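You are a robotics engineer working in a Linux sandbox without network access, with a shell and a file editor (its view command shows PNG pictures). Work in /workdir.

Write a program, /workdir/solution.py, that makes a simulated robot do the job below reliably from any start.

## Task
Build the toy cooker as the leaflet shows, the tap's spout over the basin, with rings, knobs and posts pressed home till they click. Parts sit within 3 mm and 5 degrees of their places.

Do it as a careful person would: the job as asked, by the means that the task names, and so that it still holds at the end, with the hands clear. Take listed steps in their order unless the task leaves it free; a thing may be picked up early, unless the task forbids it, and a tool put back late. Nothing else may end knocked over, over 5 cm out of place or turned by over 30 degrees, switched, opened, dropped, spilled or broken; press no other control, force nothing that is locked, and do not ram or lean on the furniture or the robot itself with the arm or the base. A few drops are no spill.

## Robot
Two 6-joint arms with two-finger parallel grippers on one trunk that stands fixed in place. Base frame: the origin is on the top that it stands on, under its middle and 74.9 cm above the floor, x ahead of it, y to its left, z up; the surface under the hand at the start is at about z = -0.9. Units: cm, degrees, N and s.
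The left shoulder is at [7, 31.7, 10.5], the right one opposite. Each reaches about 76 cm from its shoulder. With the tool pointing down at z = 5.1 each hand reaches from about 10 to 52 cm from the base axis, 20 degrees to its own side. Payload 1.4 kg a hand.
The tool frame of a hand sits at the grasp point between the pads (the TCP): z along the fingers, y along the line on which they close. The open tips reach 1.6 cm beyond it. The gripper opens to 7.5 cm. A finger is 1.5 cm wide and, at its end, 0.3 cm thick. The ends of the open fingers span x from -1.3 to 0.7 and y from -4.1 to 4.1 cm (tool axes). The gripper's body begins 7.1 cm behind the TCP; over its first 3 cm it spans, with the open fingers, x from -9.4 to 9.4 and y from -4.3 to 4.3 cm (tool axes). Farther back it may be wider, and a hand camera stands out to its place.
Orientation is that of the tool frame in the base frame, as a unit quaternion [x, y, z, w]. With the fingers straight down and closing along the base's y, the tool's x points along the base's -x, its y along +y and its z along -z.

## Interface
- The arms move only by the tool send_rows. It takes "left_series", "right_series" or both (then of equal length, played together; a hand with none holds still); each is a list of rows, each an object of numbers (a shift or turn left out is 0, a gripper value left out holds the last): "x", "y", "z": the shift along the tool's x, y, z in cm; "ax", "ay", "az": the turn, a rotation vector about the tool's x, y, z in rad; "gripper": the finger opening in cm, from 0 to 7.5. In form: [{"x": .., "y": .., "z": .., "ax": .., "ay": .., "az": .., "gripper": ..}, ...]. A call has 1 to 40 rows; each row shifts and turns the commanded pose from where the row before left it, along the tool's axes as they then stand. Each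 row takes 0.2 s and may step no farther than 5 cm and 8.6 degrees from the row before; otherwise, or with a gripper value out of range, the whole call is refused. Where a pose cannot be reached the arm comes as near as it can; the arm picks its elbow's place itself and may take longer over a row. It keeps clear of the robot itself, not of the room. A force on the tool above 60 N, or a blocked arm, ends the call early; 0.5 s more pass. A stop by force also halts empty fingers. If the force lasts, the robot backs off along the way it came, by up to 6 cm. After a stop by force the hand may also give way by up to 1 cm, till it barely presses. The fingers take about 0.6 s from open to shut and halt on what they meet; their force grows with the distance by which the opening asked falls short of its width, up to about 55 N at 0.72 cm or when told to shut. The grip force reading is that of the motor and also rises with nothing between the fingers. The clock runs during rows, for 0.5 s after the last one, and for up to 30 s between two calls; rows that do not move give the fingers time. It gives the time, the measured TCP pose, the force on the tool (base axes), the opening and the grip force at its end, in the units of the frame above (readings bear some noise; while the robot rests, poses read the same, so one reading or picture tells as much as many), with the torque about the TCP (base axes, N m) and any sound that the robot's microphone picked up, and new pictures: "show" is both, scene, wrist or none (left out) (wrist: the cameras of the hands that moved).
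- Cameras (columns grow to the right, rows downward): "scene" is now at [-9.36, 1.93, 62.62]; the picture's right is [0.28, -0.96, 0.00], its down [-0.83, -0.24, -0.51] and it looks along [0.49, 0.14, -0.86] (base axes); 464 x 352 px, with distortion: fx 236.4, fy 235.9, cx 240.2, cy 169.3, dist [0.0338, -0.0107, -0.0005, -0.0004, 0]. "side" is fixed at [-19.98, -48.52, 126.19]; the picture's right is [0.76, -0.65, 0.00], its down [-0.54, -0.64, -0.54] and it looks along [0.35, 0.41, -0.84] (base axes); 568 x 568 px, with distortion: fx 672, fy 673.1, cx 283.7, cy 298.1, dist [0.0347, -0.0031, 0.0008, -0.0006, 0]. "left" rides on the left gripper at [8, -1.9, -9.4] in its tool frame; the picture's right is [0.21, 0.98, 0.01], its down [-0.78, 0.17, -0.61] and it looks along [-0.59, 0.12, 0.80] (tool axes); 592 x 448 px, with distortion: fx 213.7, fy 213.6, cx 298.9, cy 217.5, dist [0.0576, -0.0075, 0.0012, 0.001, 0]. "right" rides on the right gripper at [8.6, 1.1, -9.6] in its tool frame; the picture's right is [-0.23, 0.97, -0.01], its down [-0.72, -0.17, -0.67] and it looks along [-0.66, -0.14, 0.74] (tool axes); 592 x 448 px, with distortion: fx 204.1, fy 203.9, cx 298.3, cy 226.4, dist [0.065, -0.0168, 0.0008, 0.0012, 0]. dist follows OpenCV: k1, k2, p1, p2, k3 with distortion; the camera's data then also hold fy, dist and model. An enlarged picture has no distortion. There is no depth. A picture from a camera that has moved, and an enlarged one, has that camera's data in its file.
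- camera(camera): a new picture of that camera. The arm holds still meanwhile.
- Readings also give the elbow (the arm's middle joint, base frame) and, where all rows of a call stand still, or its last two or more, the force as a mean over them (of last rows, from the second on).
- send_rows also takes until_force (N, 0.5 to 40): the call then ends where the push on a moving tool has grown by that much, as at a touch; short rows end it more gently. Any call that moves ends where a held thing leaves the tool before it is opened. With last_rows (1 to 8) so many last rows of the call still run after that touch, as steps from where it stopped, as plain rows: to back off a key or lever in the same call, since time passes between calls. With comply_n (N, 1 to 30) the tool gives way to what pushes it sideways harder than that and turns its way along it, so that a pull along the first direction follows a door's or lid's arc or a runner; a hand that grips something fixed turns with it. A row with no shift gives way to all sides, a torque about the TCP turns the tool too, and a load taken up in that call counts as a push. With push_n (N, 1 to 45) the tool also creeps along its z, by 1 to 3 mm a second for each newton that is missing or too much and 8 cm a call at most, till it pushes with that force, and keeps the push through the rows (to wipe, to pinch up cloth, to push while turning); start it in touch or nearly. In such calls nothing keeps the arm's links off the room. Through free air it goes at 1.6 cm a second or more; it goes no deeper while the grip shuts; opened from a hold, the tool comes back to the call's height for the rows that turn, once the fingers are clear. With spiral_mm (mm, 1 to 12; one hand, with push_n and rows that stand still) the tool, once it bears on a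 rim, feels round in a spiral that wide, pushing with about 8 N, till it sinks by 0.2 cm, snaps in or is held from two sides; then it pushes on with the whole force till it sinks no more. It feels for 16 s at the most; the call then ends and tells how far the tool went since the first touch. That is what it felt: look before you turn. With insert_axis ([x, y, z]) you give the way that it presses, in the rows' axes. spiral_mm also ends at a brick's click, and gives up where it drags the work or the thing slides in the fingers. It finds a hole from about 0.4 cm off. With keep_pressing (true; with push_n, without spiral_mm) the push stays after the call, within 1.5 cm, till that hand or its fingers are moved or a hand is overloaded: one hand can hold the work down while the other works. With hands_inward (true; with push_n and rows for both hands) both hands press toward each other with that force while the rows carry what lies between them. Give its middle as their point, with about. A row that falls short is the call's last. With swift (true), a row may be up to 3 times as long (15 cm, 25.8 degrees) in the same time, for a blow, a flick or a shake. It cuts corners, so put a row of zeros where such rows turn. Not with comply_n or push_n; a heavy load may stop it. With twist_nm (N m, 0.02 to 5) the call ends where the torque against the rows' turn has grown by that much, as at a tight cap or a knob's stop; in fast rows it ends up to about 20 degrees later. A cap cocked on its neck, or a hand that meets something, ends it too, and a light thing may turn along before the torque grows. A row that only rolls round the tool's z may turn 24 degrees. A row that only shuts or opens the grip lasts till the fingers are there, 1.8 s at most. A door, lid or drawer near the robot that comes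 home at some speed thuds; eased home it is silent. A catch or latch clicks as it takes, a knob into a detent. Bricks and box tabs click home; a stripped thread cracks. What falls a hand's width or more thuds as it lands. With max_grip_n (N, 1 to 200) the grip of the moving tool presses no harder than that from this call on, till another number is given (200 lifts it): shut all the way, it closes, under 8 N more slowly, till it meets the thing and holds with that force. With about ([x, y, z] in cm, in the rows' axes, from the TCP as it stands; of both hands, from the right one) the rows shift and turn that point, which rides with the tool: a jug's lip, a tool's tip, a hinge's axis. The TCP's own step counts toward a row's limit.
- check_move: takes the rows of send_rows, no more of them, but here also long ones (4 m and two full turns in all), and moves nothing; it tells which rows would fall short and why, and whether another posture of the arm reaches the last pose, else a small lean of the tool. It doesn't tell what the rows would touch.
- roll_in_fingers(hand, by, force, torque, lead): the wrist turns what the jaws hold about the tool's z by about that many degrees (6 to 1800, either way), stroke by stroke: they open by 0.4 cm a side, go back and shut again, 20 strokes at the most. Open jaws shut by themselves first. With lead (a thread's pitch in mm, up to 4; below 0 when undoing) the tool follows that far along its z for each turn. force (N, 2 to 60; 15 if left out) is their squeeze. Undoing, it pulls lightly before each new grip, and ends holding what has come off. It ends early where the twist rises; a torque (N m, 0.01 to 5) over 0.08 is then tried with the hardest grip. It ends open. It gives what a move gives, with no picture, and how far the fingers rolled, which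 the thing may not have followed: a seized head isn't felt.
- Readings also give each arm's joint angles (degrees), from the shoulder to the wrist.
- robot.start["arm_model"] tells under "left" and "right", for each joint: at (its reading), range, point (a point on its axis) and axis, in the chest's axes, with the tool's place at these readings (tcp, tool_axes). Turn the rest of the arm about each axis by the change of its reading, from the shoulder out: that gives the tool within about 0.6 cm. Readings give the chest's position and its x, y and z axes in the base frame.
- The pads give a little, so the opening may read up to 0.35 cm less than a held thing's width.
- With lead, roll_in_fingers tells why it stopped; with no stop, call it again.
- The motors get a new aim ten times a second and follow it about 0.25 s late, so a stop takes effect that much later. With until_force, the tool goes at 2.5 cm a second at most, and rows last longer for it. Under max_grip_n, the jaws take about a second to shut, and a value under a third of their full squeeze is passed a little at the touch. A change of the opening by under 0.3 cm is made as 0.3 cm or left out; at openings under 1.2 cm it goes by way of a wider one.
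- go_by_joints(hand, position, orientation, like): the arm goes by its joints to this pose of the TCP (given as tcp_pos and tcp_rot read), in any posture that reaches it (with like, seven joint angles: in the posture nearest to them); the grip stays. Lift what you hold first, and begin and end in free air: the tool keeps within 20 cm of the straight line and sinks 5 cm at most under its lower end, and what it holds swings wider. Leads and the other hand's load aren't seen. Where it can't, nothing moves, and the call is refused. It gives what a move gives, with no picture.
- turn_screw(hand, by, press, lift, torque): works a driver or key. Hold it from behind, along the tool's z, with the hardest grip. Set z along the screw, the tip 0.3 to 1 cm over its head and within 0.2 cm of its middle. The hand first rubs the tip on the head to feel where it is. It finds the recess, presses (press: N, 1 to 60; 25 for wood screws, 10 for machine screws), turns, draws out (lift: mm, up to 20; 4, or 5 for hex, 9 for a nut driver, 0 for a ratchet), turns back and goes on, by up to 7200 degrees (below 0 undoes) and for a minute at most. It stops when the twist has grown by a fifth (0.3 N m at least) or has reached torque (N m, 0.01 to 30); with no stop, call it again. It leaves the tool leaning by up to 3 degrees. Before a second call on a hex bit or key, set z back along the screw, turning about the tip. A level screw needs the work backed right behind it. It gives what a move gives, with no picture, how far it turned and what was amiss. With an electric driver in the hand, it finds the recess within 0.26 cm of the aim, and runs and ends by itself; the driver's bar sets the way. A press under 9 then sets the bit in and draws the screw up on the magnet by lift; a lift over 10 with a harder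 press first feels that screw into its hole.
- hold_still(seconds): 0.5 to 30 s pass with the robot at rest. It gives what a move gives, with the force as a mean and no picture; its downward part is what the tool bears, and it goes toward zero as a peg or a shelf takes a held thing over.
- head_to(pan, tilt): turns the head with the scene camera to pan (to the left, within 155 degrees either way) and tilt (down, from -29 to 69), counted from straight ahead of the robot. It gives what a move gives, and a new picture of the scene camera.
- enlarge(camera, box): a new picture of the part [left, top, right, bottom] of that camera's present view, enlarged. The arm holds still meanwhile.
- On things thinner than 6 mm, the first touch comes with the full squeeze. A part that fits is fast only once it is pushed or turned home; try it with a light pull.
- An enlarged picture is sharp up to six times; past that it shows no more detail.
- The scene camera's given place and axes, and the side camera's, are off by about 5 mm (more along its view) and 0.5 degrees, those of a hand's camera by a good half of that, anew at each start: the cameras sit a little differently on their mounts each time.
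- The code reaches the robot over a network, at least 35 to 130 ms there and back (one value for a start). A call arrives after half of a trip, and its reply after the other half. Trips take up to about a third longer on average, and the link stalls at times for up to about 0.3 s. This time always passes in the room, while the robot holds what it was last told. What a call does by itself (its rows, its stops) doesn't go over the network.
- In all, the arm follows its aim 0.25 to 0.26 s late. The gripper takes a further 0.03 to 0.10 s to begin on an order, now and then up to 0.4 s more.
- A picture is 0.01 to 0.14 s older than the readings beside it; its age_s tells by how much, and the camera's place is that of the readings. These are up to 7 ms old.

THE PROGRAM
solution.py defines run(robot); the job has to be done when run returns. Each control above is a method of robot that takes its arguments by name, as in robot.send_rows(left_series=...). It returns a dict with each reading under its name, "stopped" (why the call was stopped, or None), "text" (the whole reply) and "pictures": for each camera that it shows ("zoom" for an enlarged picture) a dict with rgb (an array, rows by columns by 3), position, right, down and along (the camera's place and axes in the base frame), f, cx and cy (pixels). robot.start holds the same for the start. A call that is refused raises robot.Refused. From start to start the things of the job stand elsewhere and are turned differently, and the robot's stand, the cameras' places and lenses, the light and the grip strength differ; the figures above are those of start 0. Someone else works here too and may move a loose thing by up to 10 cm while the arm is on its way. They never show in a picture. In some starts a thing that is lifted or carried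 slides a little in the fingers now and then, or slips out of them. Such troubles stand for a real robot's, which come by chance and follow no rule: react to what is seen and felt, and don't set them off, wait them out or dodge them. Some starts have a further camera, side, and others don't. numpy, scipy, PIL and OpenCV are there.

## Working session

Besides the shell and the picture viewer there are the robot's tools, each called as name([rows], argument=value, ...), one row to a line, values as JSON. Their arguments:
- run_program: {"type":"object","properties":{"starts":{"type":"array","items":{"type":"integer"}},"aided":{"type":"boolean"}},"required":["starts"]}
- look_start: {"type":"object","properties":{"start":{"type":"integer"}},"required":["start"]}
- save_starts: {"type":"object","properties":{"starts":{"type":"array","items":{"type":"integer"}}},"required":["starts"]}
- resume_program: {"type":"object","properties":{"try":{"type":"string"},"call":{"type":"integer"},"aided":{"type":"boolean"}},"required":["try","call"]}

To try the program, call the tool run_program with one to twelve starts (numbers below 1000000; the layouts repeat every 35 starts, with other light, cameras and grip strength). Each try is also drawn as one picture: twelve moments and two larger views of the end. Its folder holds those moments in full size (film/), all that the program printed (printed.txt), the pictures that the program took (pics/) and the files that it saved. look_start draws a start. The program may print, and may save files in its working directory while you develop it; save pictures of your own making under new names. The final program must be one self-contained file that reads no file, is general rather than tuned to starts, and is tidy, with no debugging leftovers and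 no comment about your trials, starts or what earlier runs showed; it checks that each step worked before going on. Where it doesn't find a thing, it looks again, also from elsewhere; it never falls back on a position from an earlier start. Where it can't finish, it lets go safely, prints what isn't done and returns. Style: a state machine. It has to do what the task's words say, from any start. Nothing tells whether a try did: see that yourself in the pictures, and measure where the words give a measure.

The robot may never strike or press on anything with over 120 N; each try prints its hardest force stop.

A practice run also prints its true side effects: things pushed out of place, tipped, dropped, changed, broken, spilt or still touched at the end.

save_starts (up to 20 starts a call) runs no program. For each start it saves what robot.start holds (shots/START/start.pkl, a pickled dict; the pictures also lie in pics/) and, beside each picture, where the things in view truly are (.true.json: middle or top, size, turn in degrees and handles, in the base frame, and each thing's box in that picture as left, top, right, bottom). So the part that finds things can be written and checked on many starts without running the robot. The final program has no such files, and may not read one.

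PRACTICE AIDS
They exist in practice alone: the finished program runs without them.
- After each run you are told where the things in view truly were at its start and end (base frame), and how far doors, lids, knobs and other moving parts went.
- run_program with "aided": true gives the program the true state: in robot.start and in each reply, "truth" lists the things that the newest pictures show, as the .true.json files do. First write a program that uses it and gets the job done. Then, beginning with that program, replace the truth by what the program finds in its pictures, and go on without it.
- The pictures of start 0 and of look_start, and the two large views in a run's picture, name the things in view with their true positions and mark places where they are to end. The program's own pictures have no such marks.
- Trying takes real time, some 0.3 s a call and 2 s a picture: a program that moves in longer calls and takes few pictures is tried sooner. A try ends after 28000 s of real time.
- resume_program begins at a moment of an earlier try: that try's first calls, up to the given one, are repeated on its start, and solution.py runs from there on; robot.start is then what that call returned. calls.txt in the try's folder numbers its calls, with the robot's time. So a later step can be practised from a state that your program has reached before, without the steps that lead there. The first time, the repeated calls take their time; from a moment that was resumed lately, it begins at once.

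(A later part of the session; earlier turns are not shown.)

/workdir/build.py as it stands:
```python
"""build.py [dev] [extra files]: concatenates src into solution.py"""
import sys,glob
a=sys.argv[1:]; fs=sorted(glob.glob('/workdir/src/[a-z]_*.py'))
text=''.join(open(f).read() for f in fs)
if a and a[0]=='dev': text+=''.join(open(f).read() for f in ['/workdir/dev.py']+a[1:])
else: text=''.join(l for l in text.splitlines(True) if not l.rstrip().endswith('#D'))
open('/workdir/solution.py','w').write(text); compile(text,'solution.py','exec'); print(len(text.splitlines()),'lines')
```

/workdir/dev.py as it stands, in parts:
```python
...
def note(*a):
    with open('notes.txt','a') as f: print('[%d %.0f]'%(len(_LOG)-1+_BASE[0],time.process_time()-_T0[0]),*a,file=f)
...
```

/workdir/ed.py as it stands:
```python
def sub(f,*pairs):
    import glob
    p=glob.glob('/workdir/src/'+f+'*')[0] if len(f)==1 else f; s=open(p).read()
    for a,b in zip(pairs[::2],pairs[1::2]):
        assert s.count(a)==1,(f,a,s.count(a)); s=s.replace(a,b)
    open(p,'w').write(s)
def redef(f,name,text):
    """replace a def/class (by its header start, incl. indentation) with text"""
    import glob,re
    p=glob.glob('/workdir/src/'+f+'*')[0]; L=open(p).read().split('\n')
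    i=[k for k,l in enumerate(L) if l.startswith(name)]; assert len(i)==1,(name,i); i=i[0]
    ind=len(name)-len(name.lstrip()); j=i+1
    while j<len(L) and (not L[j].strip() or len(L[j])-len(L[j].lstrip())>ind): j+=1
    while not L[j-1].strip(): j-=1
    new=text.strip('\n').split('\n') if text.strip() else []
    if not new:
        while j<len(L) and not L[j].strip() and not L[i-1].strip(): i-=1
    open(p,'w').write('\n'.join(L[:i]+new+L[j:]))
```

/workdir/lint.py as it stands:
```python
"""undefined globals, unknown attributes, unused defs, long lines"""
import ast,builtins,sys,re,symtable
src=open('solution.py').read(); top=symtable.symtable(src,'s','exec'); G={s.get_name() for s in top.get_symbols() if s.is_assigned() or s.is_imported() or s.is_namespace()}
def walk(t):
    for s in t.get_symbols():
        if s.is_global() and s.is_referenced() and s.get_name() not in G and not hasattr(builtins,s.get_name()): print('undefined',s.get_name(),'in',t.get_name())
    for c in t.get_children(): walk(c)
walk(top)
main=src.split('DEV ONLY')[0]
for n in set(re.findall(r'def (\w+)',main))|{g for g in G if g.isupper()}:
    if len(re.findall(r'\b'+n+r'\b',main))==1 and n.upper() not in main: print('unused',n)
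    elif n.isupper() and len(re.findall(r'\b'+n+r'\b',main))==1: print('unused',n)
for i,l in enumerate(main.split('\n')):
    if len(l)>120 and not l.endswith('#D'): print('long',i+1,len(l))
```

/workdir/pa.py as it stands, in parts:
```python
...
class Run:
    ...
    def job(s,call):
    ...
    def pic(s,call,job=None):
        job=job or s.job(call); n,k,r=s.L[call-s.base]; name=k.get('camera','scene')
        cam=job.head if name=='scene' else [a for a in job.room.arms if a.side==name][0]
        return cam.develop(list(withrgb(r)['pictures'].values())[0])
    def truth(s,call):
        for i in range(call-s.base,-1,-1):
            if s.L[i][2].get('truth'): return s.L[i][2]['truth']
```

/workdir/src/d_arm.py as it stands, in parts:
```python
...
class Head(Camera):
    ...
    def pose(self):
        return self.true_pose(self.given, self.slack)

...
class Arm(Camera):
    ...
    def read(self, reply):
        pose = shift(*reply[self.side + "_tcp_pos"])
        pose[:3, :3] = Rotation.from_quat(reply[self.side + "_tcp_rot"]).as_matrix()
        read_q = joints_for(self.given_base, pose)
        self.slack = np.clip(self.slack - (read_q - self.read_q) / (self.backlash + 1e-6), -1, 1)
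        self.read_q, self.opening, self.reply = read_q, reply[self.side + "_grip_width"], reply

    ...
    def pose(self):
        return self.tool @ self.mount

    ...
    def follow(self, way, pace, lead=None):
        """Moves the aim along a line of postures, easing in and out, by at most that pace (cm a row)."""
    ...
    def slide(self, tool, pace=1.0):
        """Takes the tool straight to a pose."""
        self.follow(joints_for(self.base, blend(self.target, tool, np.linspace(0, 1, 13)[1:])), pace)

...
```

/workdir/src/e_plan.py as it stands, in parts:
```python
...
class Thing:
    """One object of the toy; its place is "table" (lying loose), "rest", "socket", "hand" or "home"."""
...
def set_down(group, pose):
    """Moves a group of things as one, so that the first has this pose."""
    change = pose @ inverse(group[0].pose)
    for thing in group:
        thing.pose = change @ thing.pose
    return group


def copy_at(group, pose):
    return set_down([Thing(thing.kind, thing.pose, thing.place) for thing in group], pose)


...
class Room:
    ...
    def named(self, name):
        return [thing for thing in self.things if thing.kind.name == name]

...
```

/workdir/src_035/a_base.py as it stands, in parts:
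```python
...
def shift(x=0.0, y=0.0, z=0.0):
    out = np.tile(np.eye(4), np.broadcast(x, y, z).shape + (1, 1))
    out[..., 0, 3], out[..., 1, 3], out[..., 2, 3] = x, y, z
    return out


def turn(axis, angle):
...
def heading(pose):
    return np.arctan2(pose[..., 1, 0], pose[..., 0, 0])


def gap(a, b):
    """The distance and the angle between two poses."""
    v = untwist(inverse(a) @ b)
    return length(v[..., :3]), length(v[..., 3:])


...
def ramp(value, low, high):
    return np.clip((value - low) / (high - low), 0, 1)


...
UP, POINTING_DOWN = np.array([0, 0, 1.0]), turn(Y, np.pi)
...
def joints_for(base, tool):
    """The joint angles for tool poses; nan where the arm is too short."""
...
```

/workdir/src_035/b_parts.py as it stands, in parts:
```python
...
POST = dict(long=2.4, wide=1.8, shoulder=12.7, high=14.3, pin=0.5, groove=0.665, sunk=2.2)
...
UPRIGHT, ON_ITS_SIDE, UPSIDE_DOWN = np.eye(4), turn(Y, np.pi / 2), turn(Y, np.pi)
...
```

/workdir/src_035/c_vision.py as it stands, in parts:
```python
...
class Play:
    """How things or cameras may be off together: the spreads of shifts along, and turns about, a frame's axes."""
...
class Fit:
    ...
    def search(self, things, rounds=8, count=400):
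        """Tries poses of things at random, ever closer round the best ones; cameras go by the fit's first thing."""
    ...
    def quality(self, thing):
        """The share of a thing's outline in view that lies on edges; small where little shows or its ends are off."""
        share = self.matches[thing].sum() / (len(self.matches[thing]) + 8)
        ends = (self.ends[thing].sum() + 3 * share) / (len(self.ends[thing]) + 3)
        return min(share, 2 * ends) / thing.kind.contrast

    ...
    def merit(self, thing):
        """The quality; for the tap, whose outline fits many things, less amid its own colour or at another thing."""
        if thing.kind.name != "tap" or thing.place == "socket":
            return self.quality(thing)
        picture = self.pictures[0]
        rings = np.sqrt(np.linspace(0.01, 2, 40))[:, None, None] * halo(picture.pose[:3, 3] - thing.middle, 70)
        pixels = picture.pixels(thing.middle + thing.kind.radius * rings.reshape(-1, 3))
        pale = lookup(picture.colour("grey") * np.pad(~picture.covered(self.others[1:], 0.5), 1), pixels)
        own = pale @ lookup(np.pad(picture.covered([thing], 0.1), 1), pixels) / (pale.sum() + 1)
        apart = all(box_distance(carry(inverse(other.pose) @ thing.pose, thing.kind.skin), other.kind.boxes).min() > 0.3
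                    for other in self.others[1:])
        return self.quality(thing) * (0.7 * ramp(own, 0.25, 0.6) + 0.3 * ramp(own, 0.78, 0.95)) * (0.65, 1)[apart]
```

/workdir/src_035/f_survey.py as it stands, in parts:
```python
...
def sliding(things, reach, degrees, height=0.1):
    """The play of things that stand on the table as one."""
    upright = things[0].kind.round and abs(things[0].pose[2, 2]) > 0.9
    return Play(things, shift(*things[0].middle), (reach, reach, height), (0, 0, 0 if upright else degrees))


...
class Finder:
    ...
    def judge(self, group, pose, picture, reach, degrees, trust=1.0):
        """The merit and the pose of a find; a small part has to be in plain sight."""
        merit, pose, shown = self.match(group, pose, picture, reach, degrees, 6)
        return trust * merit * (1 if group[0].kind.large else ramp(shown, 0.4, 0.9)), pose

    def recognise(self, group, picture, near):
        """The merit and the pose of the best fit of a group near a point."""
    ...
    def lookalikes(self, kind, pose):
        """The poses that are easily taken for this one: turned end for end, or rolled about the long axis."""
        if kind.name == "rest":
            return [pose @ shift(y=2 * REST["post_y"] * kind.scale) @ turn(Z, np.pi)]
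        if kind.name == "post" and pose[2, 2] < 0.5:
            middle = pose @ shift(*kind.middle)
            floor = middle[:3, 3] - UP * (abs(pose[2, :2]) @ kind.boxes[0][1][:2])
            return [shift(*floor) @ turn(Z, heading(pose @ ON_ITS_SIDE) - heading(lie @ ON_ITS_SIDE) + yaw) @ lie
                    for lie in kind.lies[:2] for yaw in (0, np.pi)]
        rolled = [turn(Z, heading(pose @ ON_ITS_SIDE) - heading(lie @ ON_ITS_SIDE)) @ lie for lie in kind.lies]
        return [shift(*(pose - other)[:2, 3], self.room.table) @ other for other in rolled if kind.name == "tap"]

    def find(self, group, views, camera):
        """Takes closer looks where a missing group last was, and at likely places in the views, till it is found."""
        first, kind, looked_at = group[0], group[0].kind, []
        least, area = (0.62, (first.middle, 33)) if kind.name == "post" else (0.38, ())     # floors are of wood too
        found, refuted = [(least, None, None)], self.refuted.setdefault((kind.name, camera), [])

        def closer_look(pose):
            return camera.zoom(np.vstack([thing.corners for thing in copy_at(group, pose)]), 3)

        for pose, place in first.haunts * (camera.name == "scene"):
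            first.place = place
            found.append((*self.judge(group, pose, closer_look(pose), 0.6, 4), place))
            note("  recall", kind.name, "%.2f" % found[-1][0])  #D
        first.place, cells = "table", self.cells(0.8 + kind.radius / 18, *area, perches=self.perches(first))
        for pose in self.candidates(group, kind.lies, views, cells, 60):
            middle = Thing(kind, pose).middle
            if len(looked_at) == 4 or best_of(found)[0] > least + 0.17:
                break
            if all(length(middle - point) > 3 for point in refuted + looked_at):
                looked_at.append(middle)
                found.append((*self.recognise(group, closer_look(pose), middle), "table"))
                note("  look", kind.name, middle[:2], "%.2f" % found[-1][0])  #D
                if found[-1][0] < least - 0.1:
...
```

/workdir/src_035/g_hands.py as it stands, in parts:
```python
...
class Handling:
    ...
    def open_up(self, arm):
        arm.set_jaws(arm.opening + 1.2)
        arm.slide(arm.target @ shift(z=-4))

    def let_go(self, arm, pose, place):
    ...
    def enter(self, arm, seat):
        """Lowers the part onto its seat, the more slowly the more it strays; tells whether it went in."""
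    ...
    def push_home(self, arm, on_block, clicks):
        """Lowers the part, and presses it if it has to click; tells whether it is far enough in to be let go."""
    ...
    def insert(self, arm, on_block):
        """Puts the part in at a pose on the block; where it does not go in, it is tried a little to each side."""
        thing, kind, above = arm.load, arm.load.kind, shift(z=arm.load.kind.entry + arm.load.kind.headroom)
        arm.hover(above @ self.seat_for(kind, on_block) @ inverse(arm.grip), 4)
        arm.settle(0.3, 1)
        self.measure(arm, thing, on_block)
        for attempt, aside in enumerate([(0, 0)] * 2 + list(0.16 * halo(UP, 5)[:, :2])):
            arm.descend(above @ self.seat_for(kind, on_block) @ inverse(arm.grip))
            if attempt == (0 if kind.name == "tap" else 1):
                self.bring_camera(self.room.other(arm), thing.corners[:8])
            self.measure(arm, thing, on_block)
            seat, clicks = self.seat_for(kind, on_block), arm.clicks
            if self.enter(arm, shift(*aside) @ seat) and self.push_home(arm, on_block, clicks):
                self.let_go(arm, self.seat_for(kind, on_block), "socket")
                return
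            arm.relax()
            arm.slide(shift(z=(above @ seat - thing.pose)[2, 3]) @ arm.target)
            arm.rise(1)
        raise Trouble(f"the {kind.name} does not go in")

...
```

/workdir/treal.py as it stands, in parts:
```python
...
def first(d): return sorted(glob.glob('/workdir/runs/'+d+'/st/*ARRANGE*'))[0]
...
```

```bash
cd /workdir && ./py <<'E'
from pa import *
R=Run('035_start215'); print([t for t in R.truth(962) if 'post' in t['name']])
E
```

```text
[{'name': 'grooved post', 'centre': [26.5, 5.8, 10.4], 'size': [2.2, 1.7, 13.3], 'yaw': 91.0, 'tilt': 0, 'foot_top_z': [3.8, 17.0]}, {'name': 'grooved post', 'centre': [34.2, 11.7, 0.6], 'size': [2.2, 1.7, 13.3], 'yaw': -155.0, 'tilt': 90, 'foot_top_z': [-0.2, 1.4]}]
```

```bash
cd /workdir && sed -i "s/; key=\[k for k.*$/; key='centre'/" tpost.py && timeout 560 ./py < tpost.py
```

```text
034_start178 655 scene 0.53 off 46.7 +0.53/0.39(66) +0.53/0.39(66) -0.41/0.19(62) +0.42/0.30(57) -0.36/0.35(50)
034_start196 569 scene 0.59 off 41.1 +0.59/0.41(65) +0.59/0.41(65) -0.58/0.36(61) +0.51/0.32(60) -0.54/0.45(55)
034_start202 713 scene 0.51 off 67.6 +0.52/0.26(59)
035_start210 786 scene 0.75 off 1.3 +0.76/0.44(53) +0.75/0.43(53) -0.13/0.03(53) +0.34/0.32(53) -0.20/0.09(42)
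035_start211 708 left 0.85 off 0.6 +0.85/0.62(47) +0.42/0.24(46) -0.20/0.09(58) +0.85/0.62(47) -0.18/0.06(59)
035_start212 770 scene 0.89 off 0.2 +0.89/0.91(42) +0.89/0.91(42) -0.65/0.32(28) +0.59/0.76(42) -0.36/0.29(27)
035_start213 651 scene 0.66 off 1.0 +0.66/0.51(50) +0.66/0.51(50) -0.23/0.09(58) +0.29/0.46(49) -0.20/0.21(58)
035_start213 652 scene 0.66 off 1.0 +0.66/0.51(50) +0.66/0.51(50) -0.31/0.14(58) +0.26/0.44(49) -0.20/0.21(58)
035_start217 685 scene 0.77 off 0.8 +0.77/0.52(53) +0.77/0.52(53) -0.24/0.09(58) +0.24/0.32(53) -0.20/0.12(58)
035_start217 686 scene 0.78 off 0.8 +0.78/0.54(53) +0.78/0.54(53) -0.14/0.04(58) +0.24/0.30(53) -0.19/0.09(58)
035_start217 687 scene 0.76 off 0.8 +0.76/0.52(53) +0.76/0.52(53) -0.23/0.09(58) +0.25/0.29(52) -0.20/0.13(58)
035_start220 669 scene 0.82 off 14.9 +0.83/0.92(11) +0.83/0.92(11) -0.80/0.11(1) +0.82/0.86(9) -0.00/0.00(0)
035_start220 670 scene 0.77 off 15.8 +0.77/0.62(12) +0.38/0.58(15) -0.00/0.00(0) +0.77/0.62(12) -0.72/0.33(10)
035_start220 671 scene 0.72 off 14.0 +0.73/0.52(10) +0.56/0.06(6) -0.23/0.02(14) +0.73/0.52(10) -0.19/0.01(14)
035_start220 672 scene 0.78 off 15.7 +0.78/0.59(8) +0.78/0.59(8) -0.76/0.62(15) +0.72/0.34(10) -0.77/0.63(12)
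035_start220 750 left 0.55 off 3.8 +0.55/0.00(0) +0.55/0.00(0) -0.55/0.00(0) +0.26/0.46(6) -0.14/0.04(15)
035_start221 781 scene 0.54 off 1.7 +0.53/0.30(42) +0.42/0.26(36) -0.19/0.07(29) +0.54/0.32(42) -0.30/0.12(29)
035_start221 809 left 0.54 off 15.4 +0.54/0.24(44) +0.54/0.24(45) -0.73/0.34(23) +0.28/0.11(38) -0.64/0.33(19)
035_start221 835 right 0.80 off 19.3 +0.80/0.00(1) +0.03/0.00(18) -0.03/0.00(19) +0.80/0.00(1) -0.79/0.00(1)
035_start221 856 scene 0.81 off 20.0 +0.81/0.89(9) +0.77/0.00(1) -0.79/0.00(1) +0.81/0.89(9) -0.77/0.00(1)
```

```bash
cd /workdir && ./nt 035_start210 802 860 | head -44; ./py <<'E'
from pa import *
R=Run('035_start210')
print([(c,R.L[c][0],R.L[c][1].get('camera')) for c in range(802,860) if R.L[c][2].get('pictures')])
E
```

```text
[802 379] locate post q 0.80 c 0.98 [0.06 0.05 -0. -0. -0. -0.07] ['0.80']
[806 380] at grasp [0.07 0.03 0.08 0.17 0.03 0.03]
[807 380] width 2.23 2.30 [0.13 0.04 0.08 0.09 0.23 0.08]
[814 380] measure q 0.76 0.68 n 56 207 blk [0.15 0.01 -0. -0.06 0.04 -0.27] part [-0.04 -0.06 -0.07 0.07 -0.66 0.24]
[818 381] measure q 0.80 0.76 n 90 200 blk [-0.01 -0.02 0.02 -0.07 0.03 -0.05] part [-0.07 -0.01 0.12 0.51 -0.59 0.1 ]
[819 381] enter [-0.04 -0.19 1.06 0.11 0.28 -0.14] 0.11 [-0.3 1.8 0.2]
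[820 381] enter [0.2 -0.03 1.01 -0.15 -0.59 -0.23] 0.14 [-0.2 -1.8 0.1]
[821 381] enter [-0.14 -0.03 0.77 -0.18 0.33 0.11] -0.03 [-0.1 0.7 0. ]
[822 381] enter [0.07 -0.03 0.76 -0.1 -0.03 -0.14] 0.02 [-0.3 5. -1.1]
[823 381] enter [0.11 -0.01 0.73 0.01 -0.14 -0.26] 0.17 [-0.7 0.1 0.3]
[824 381] enter [-0.07 0.01 0.59 0.12 0.1 -0.06] 0.09 [-0.4 0.4 1. ]
[825 381] enter [-0.17 -0.03 0.31 -0.12 0.32 0.29] -0.00 [-0.5 2.3 -0.2]
[826 381] enter [0.18 0.05 0.4 0.17 -0.31 -0.11] 0.16 [-0.4 0.1 0.4]
[827 381] enter [0.14 0.03 0.38 0.08 -0.21 -0.08] 0.21 [-0.7 0.4 0.6]
[828 381] enter [-0.25 -0.03 0.04 -0.12 0.33 0.35] -0.06 [0.1 -1.3 -1.4]
[829 381] enter [0.05 0.03 0.02 0.05 -0.37 0.23] 0.22 [-0.5 -0.1 0.2]
[830 381] enter [0.01 0.05 -0.31 0.15 0.01 0.04] 0.19 [0.6 -4.7 0.4]
[831 381] enter [-0.02 0.07 -0.49 0.14 0.02 0.04] 0.30 [-1.7 -5. 1.2]
[831 381] lower [-0.02 0.06 1.62 0.14 0.02 0.04] 0.30 [-1.7 -5. 1.2]
[832 381] lower [0. 0.19 1.51 0.64 -0.33 0.31] 0.99 [-1. -3.3 2.9]
[833 381] lower [0.02 0.21 1.46 1.15 -0.58 0.59] 1.73 [-3.5 1.2 5.1]
[834 381] push 6 [-1.5 -1. 5.8] [0.01, 0.17, 0.02] 0 23 2.9
[835 381] push 12 [-0.1 -0.2 11.2] [0.1, -0.05, -0.03] 0 23 8.5
[836 381] push 18 [-0.9 -0.5 20.4] [0.14, 0.09, -0.09] 0 23 14.8
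[837 381] push 24 [-0.2 1.8 21.3] [0.17, -0.06, -0.04] 0 23 18.3
[838 381] push 30 [0.9 0.4 23.2] [0.16, -0.12, -0.07] 0 23 20.3
[843 382] measure q 0.77 0.75 n 48 183 blk [-0.01 0.02 0.02 0.05 0.03 0.33] part [0.1 0.04 -0.14 -0.83 1.7 0.06]
[853 383] measure q 0.89 0.64 n 198 378 blk [-0.02 -0.06 -0.03 -0.03 0.02 -0.08] part [0.01 -0.03 0.05 0.05 -0.21 0.23]
[854 383] enter [0.01 -0.12 1.09 -0.16 0.21 0.25] 0.15 [0.6 2.9 -1.7]
[855 383] enter [0.02 -0.09 0.79 0.06 0.16 -0.39] -0.09 [0.8 -2. -0.2]
[856 383] enter [0.01 -0.07 0.71 0.06 0.16 -0.43] -0.10 [-0.3 -1.3 -0.4]
[857 383] enter [-0.04 -0.13 0.65 -0.18 -0.2 -0.08] -0.08 [1. -0.3 0.3]
[858 383] enter [-0.06 -0.02 0.66 -0.14 -0.2 0.02] -0.01 [0. 0.5 -0.2]
[859 383] enter [-0.01 0.05 0.43 -0.11 0.2 0.17] -0.06 [0.8 0.2 -0.3]
[860 383] enter [0.12 0.1 0.28 0.08 -0.26 0.11] -0.03 [-1.2 2.5 0.2]
[(802, 'enlarge', 'scene'), (812, 'camera', 'left'), (813, 'enlarge', 'left'), (814, 'enlarge', 'scene'), (816, 'camera', 'left'), (817, 'enlarge', 'left'), (818, 'enlarge', 'scene'), (841, 'camera', 'left'), (842, 'enlarge', 'left'), (843, 'enlarge', 'scene'), (850, 'camera', 'left'), (851, 'enlarge', 'left'), (852, 'enlarge', 'scene'), (853, 'enlarge', 'right')]
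```

```bash
cd /workdir && ./mc 3 400 035_start210:802,818,841,842,843,853
```

```text
(no output)
```

View /workdir/v/a.png

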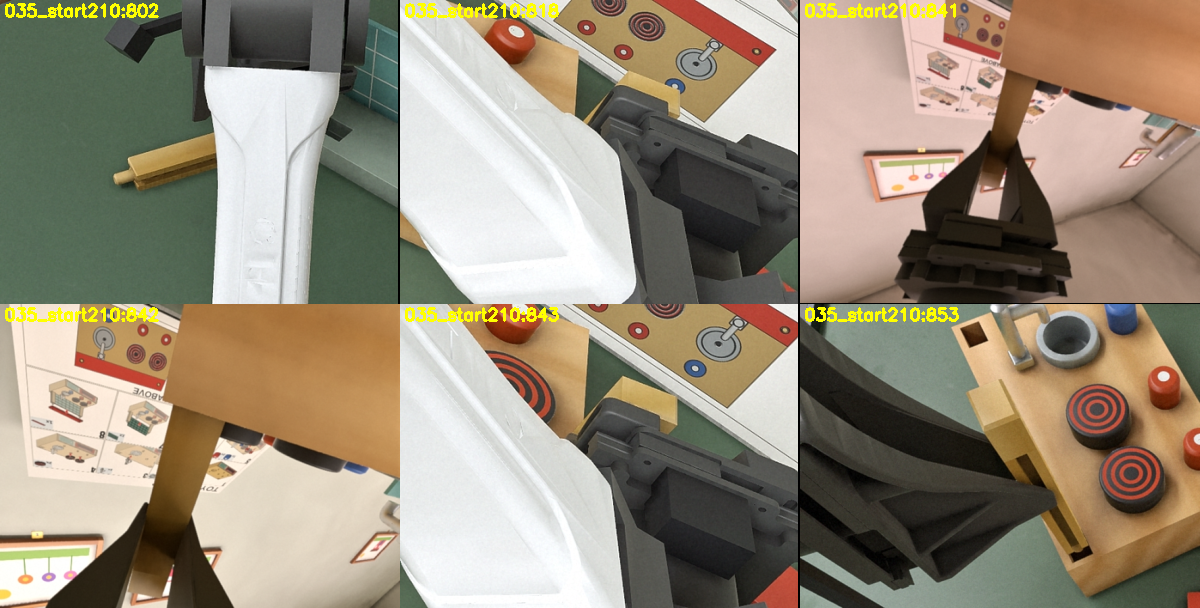

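```bash
cd /workdir && ./py <<'E'
from ed import *
sub('f','''        if kind.name == "post" and pose[2, 2] < 0.5:
            middle = pose @ shift(*kind.middle)
            floor = middle[:3, 3] - UP * (abs(pose[2, :2]) @ kind.boxes[0][1][:2])
            return [shift(*floor) @ turn(Z, heading(pose @ ON_ITS_SIDE) - heading(lie @ ON_ITS_SIDE) + yaw) @ lie
                    for lie in kind.lies[:2] for yaw in (0, np.pi)]
''','''        if kind.name == "post" and pose[2, 2] < 0.5:
            over = shift(z=POST["shoulder"] * kind.scale) @ UPSIDE_DOWN
            return [pose @ over, pose @ turn(Z, np.pi / 2), pose @ over @ turn(Z, np.pi / 2)]
''','''        for pose, place in first.haunts * (camera.name == "scene"):
            first.place = place
            found.append((*self.judge(group, pose, closer_look(pose), 0.6, 4), place))
            note("  recall", kind.name, "%.2f" % found[-1][0])  #D
''','''        for pose, place in first.haunts * (camera.name == "scene"):
            if all(gap(pose, twin.pose)[0] > 2 for twin in self.room.named(kind.name)):
                first.place = place
                found.append((*self.judge(group, pose, closer_look(pose), 0.6, 4), place))
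                note("  recall", kind.name, "%.2f" % found[-1][0])  #D
''','''    """The play of things that stand on the table as one."""
    upright = things[0].kind.round and abs(things[0].pose[2, 2]) > 0.9
    return Play(things, shift(*things[0].middle), (reach, reach, height), (0, 0, 0 if upright else degrees))
''','''    """The play of things that stand on the table as one; a part that has fallen may lie aslant on something."""
    upright, slant = things[0].kind.round and abs(things[0].pose[2, 2]) > 0.9, 3 * things[0].fallen
    return Play(things, shift(*things[0].middle), (reach, reach, height + slant / 20),
                (slant, slant, 0 if upright else degrees))
''')
sub('e','''    return set_down([Thing(thing.kind, thing.pose, thing.place) for thing in group], pose)''','''    return set_down([copy.copy(thing) for thing in group], pose)''')
sub('c','''        """The quality; for the tap, whose outline fits many things, less amid its own colour or at another thing."""
''','''        """The quality, but less for a post whose ends do not show and a tap amid its own colour or at another thing."""
        if (thing.kind.name, thing.place) == ("post", "table"):
            return self.quality(thing) * (0.6 + 0.4 * ramp(len(self.ends[thing]), 15, 25))
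''')
sub('g','''        arm.slide(arm.target @ shift(z=-4))
''','''        way = joints_for(arm.base, arm.target @ shift(z=-np.linspace(0.3, 4, 12)))
        arm.follow(np.vstack([arm.aim, way[np.isfinite(way).all(1)]]), 1.0)
''')
E
head -16 src/a_base.py; grep -n 'large' src/b_parts.py
```

```text
"""Builds the toy cooker of the leaflet with two arms, guided by the head and hand cameras.

Lengths are in cm and angles in radians; a pose is a 4 x 4 matrix in the base frame.
"""
import itertools
import re
from collections import Counter, namedtuple
from enum import Enum

import cv2
import numpy as np
from scipy import ndimage
from scipy.optimize import least_squares
from scipy.spatial import ConvexHull
from scipy.spatial.distance import cdist
from scipy.spatial.transform import Rotation
46:        self.skirt = np.zeros((0, 3))                   # points beside a large thing that do not have its colour
102:        self.large = self.radius > 6
```

```bash
cd /workdir && sed -i 's/^import itertools$/import copy\nimport itertools/' src/a_base.py && grep -n 'copy' src/*.py | head; ./py <<'E'
from pa import *
for run,c,name,near in (('035_start210',786,'post',(26.9,64.5)),('035_start215',962,'post',(32.6,13.4)),('035_start213',651,'post',None),('035_start217',685,'post',None),('035_start220',669,'post',None),('035_start221',781,'post',None),('035_start221',835,'post',None),('035_start218',240,'ring',(35.96,3.83)),('035_start218',293,'ring',(35.96,3.83))):
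    R=Run(run); job=R.job(c); job.room.guard=4.2
    import re
    m=re.search(r'\[%d \d+\]\s+look \w+ \[\s*([-\d.]+)\s+([-\d.]+)'%c,open(R.d+'/notes.txt').read()); near=np.array([float(m[1]),float(m[2]),0])
    g=[g for g in job.room.missing if g[0].kind.name==name][0]; g[0].place='table'
    me,p=job.finder.recognise(g,R.pic(c,job),near)
    if p is None: print(run,None); continue
    t=Thing(g[0].kind,p)
    print(run,c,'%.2f'%me,t.middle,p[:3,2],[(x['centre'],x['yaw'],x['tilt']) for x in R.truth(c) if name in x['name']])
E
```

```text
src/a_base.py:5:import copy
src/e_plan.py:33:def copy_at(group, pose):
src/e_plan.py:34:    return set_down([copy.copy(thing) for thing in group], pose)
src/f_survey.py:114:        things = copy_at(group, pose)
src/f_survey.py:179:            return camera.zoom(np.vstack([thing.corners for thing in copy_at(group, pose)]), 3)
035_start210 786 0.84 [25.44 64.84  0.18] [-0.98  0.21 -0.01] [([25.6, 64.7, 0.0], 78.0, 90), ([40.0, 43.7, 6.5], 103.0, 0)]Traceback (most recent call last):
  File "<stdin>", line 6, in <module>
IndexError: list index out of range
```

```bash
cd /workdir && ./py <<'E'
from pa import *
for run,c,name,near in (('035_start215',962,'post',(32.6,13.4)),('035_start213',651,'post',None),('035_start217',685,'post',None),('035_start220',669,'post',None),('035_start221',781,'post',None),('035_start221',835,'post',None),('035_start218',240,'ring',(35.96,3.83)),('035_start218',293,'ring',(35.96,3.83))):
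    R=Run(run); job=R.job(c-1); job.room.guard=4.2
    import re
    m=re.search(r'\[%d \d+\]\s+look \w+ \[\s*([-\d.]+)\s+([-\d.]+)'%c,open(R.d+'/notes.txt').read()); near=np.array([float(m[1]),float(m[2]),0])
    g=[g for g in job.room.missing if g[0].kind.name==name][0]; g[0].place='table'
    me,p=job.finder.recognise(g,R.pic(c,job),near)
    if p is None: print(run,None); continue
    t=Thing(g[0].kind,p)
    print(run,c,'%.2f'%me,t.middle,p[:3,2],[(x['centre'],x['yaw'],x['tilt']) for x in R.truth(c) if name in x['name']])
E
./nt 035_start211 708 800 | grep -v 'enter\|lower\|push' | head -20;  ./mc 3 400 035_start211:708,799 035_start221:781
```

```text
035_start215 962 0.84 [33.04 11.84  0.8 ] [ 0.4  -0.91  0.04] [([26.5, 5.8, 10.4], 91.0, 0), ([34.2, 11.7, 0.6], -155.0, 90)]
035_start213 651 0.66 [29.75 22.85  0.41] [-0.71 -0.71 -0.  ] [([28.8, 23.0, 0.4], 135.0, 90), ([44.4, 16.2, 7.2], -71.0, 0)]
035_start217 685 0.77 [34.62 55.52  0.95] [-1.   -0.08  0.01] [([34.0, 55.6, 0.9], -86.0, 90), ([42.0, 41.9, 7.6], -111.0, 0)]
035_start220 669 0.48 [36.48 21.46  0.42] [-1.   -0.09  0.03] [([44.0, 49.5, 1.2], -122.0, 100), ([47.5, 29.4, 7.4], -107.0, 0)]
035_start221 781 0.72 [ 9.91 23.06  0.57] [-0.04 -1.   -0.03] [([42.6, 15.0, 11.2], 11.0, 0), ([10.6, 23.0, 0.5], -93.0, 90)]
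035_start221 835 0.17 [25.13 11.11  0.8 ] [-0.98 -0.2  -0.  ] [([42.6, 15.0, 11.2], 11.0, 0), ([10.6, 23.0, 0.5], -93.0, 90)]
035_start218 240 0.64 [35.37  3.74  7.  ] [ 0.07 -0.21  0.98] [([34.8, -4.1, 0.3], -134.0, 0), ([35.3, 3.8, 7.5], -144.0, 14)]
035_start218 293 0.36 [34.96  3.76  7.46] [ 0.05 -0.08  1.  ] [([34.8, -4.1, 0.3], -134.0, 0), ([35.3, 3.8, 7.5], -144.0, 14)]
[708 601] look post [51.88 36.99] 0.85
[708 601] FOUND post [52.03 36.85 0.83] 0.85 [-1. 0. -0.] table
[712 601] review tap 0.71 0.72
[712 601] review basin 0.63 0.66
[712 606] CHOSE post 11.7 left 27 home tilt 74
[717 606] locate post q 0.74 c 0.62 [-0.11 -0.12 -0.05 0.04 -0.02 -0.21] ['0.74', '0.60']
[723 607] locate post q 0.79 c 0.92 [0.08 -0.08 -0.11 -0.01 0. -0.07] ['0.78', '0.79']
[727 607] at grasp [0.01 -0.12 0.02 0.05 0.11 0.08]
[728 607] width 1.85 1.93 [0.06 -0.05 0.07 -0.27 -0.14 -0.15]
[733 607] rest stays 0.75 144 [0.05 0.26 -0. 0. -0.02 0.33]
[740 608] measure q 0.83 0.82 n 40 228 blk [-0.12 0.01 -0.01 0. 0.01 0.03] part [-0.03 -0.06 0.1 -0.17 1.11 -0.1 ]
[744 608] measure q 0.56 0.83 n 15 205 blk [-0.01 0.02 -0. 0. 0. 0.01] part [-0.01 0.02 0.02 0.16 -0.19 0.01]
[744 609] measure q 0.56 0.83 n 15 205 blk [0.01 0.03 0. 0. -0. 0.02] part [-0.05 0. 0.03 0.45 -0.63 0.05]
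[761 609] urge 1.0 1.2 N [-0.08 -0. 0.52] [-0.7 0.7 -0.8]
[762 609] urge 1.6 1.8 N [-0.05 -0.01 0.42] [0.9 1.4 0.2]
[763 609] urge 2.2 2.6 N [-0. -0.03 0.18] [1.5 0.6 0.5]
[773 609] HEARD snap
[780 610] measure q 0.64 0.85 n 51 198 blk [0.01 -0.03 -0.01 0.02 0.01 -0.16] part [0.02 -0.05 -0.03 -0.04 0.18 0.05]
[780 610] SEATED post 0.01 -0.02 0.3 True
[785 610] confirm rest 0.62
```

View /workdir/v/a.png

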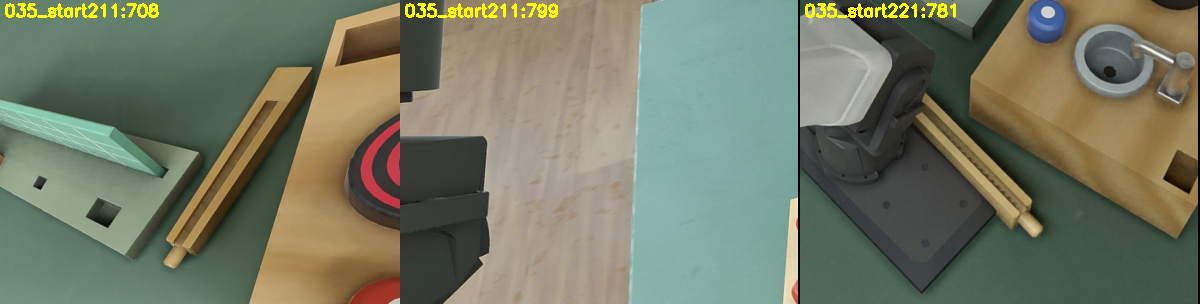

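```bash
cd /workdir && n=$(grep -n 'DROP post' runs/035_start214/notes.txt | tail -1 | cut -d: -f1); tail -n +$((n-12)) runs/035_start214/notes.txt | grep 'DROP\|FOUND\|CHOSE\|TROUBLE\|SEATED\|HEARD\|push 3[06]' | sed 's/  */ /g; s/\[ /[/g' | cut -c1-120 | head -50
```

```text
[606 147] CHOSE post 1.4 left 7 home tilt 18
[629 150] DROP post 3 15 [27.17 44.03 13.32]
[642 152] TROUBLE the post does not get over its seat
[827 160] TROUBLE the post does not go in
[971 168] HEARD snap
[993 169] push 30 [1.5 2.2 30.7] [0.11, -0.39, 0.01] 0 60 11.4
[994 169] push 36 [1.1 0.7 34.5] [0.0, -0.06, 0.09] 0 59 12.6
[1009 172] SEATED post 0.02 -0.03 0.1 False
[1031 173] push 30 [0.2 -0.4 25.4] [0.13, -0.09, -0.16] 0 58 9.9
[1032 173] push 36 [3.8 0.9 36.5] [0.06, 0.37, -0.09] 0 58 13.0
[1041 174] SEATED post 0.06 0.04 0.2 False
[1050 174] push 30 [1.4 1.1 1.2] [0.01, 0.02, -0.09] 0 51 22.3
[1051 174] push 36 [-0.4 0.3 0. ] [-0.02, 0.04, -0.02] 0 55 25.8
[1059 175] SEATED post 0.01 -0.07 0.2 False
[1064 175] CHOSE post 0.8 left 6 home tilt 18
[1115 178] HEARD snap
[1115 178] push 30 [2.1 0. 29.8] [-0.12, -0.28, 0.0] 1 60 15.5
[1122 179] SEATED post 0.05 -0.00 0.3 True
[1127 179] CHOSE board 1.1 left 120 home tilt 34
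[1203 183] SEATED board 0.11 0.13 0.6 False
[1208 185] CHOSE plank 7.3 right 84 table tilt 10
[1226 186] DROP plank 4 23 [50.3 -20.16 4.68]
[1229 186] TROUBLE the plank has slipped out of the fingers
[1243 186] FOUND plank [50.16 -20.08 0.56] 0.66 [0. -0. 1.] table
[1244 188] CHOSE plank 9.2 right 88 table tilt 17
[1273 189] CHOSE plank 1.9 left 92 home tilt 24
[1320 193] SEATED plank 0.22 0.04 0.9 False
```

```bash
cd /workdir && ./py <<'E'
from ed import *
sub('g','''            if self.enter(arm, shift(*aside) @ seat) and self.push_home(arm, on_block, clicks):
''','''            if (self.enter(arm, shift(*aside) @ seat) or arm.clicks > clicks) and self.push_home(arm, on_block, clicks):
''')
E
python3 lint.py; python3 build.py dev && rm -rf src_035 && cp -r src src_036
```

```text
undefined STOP in snapshot
undefined RESUME in run
undefined PATCH in run
undefined JOB in _dropping
2757 lines
```

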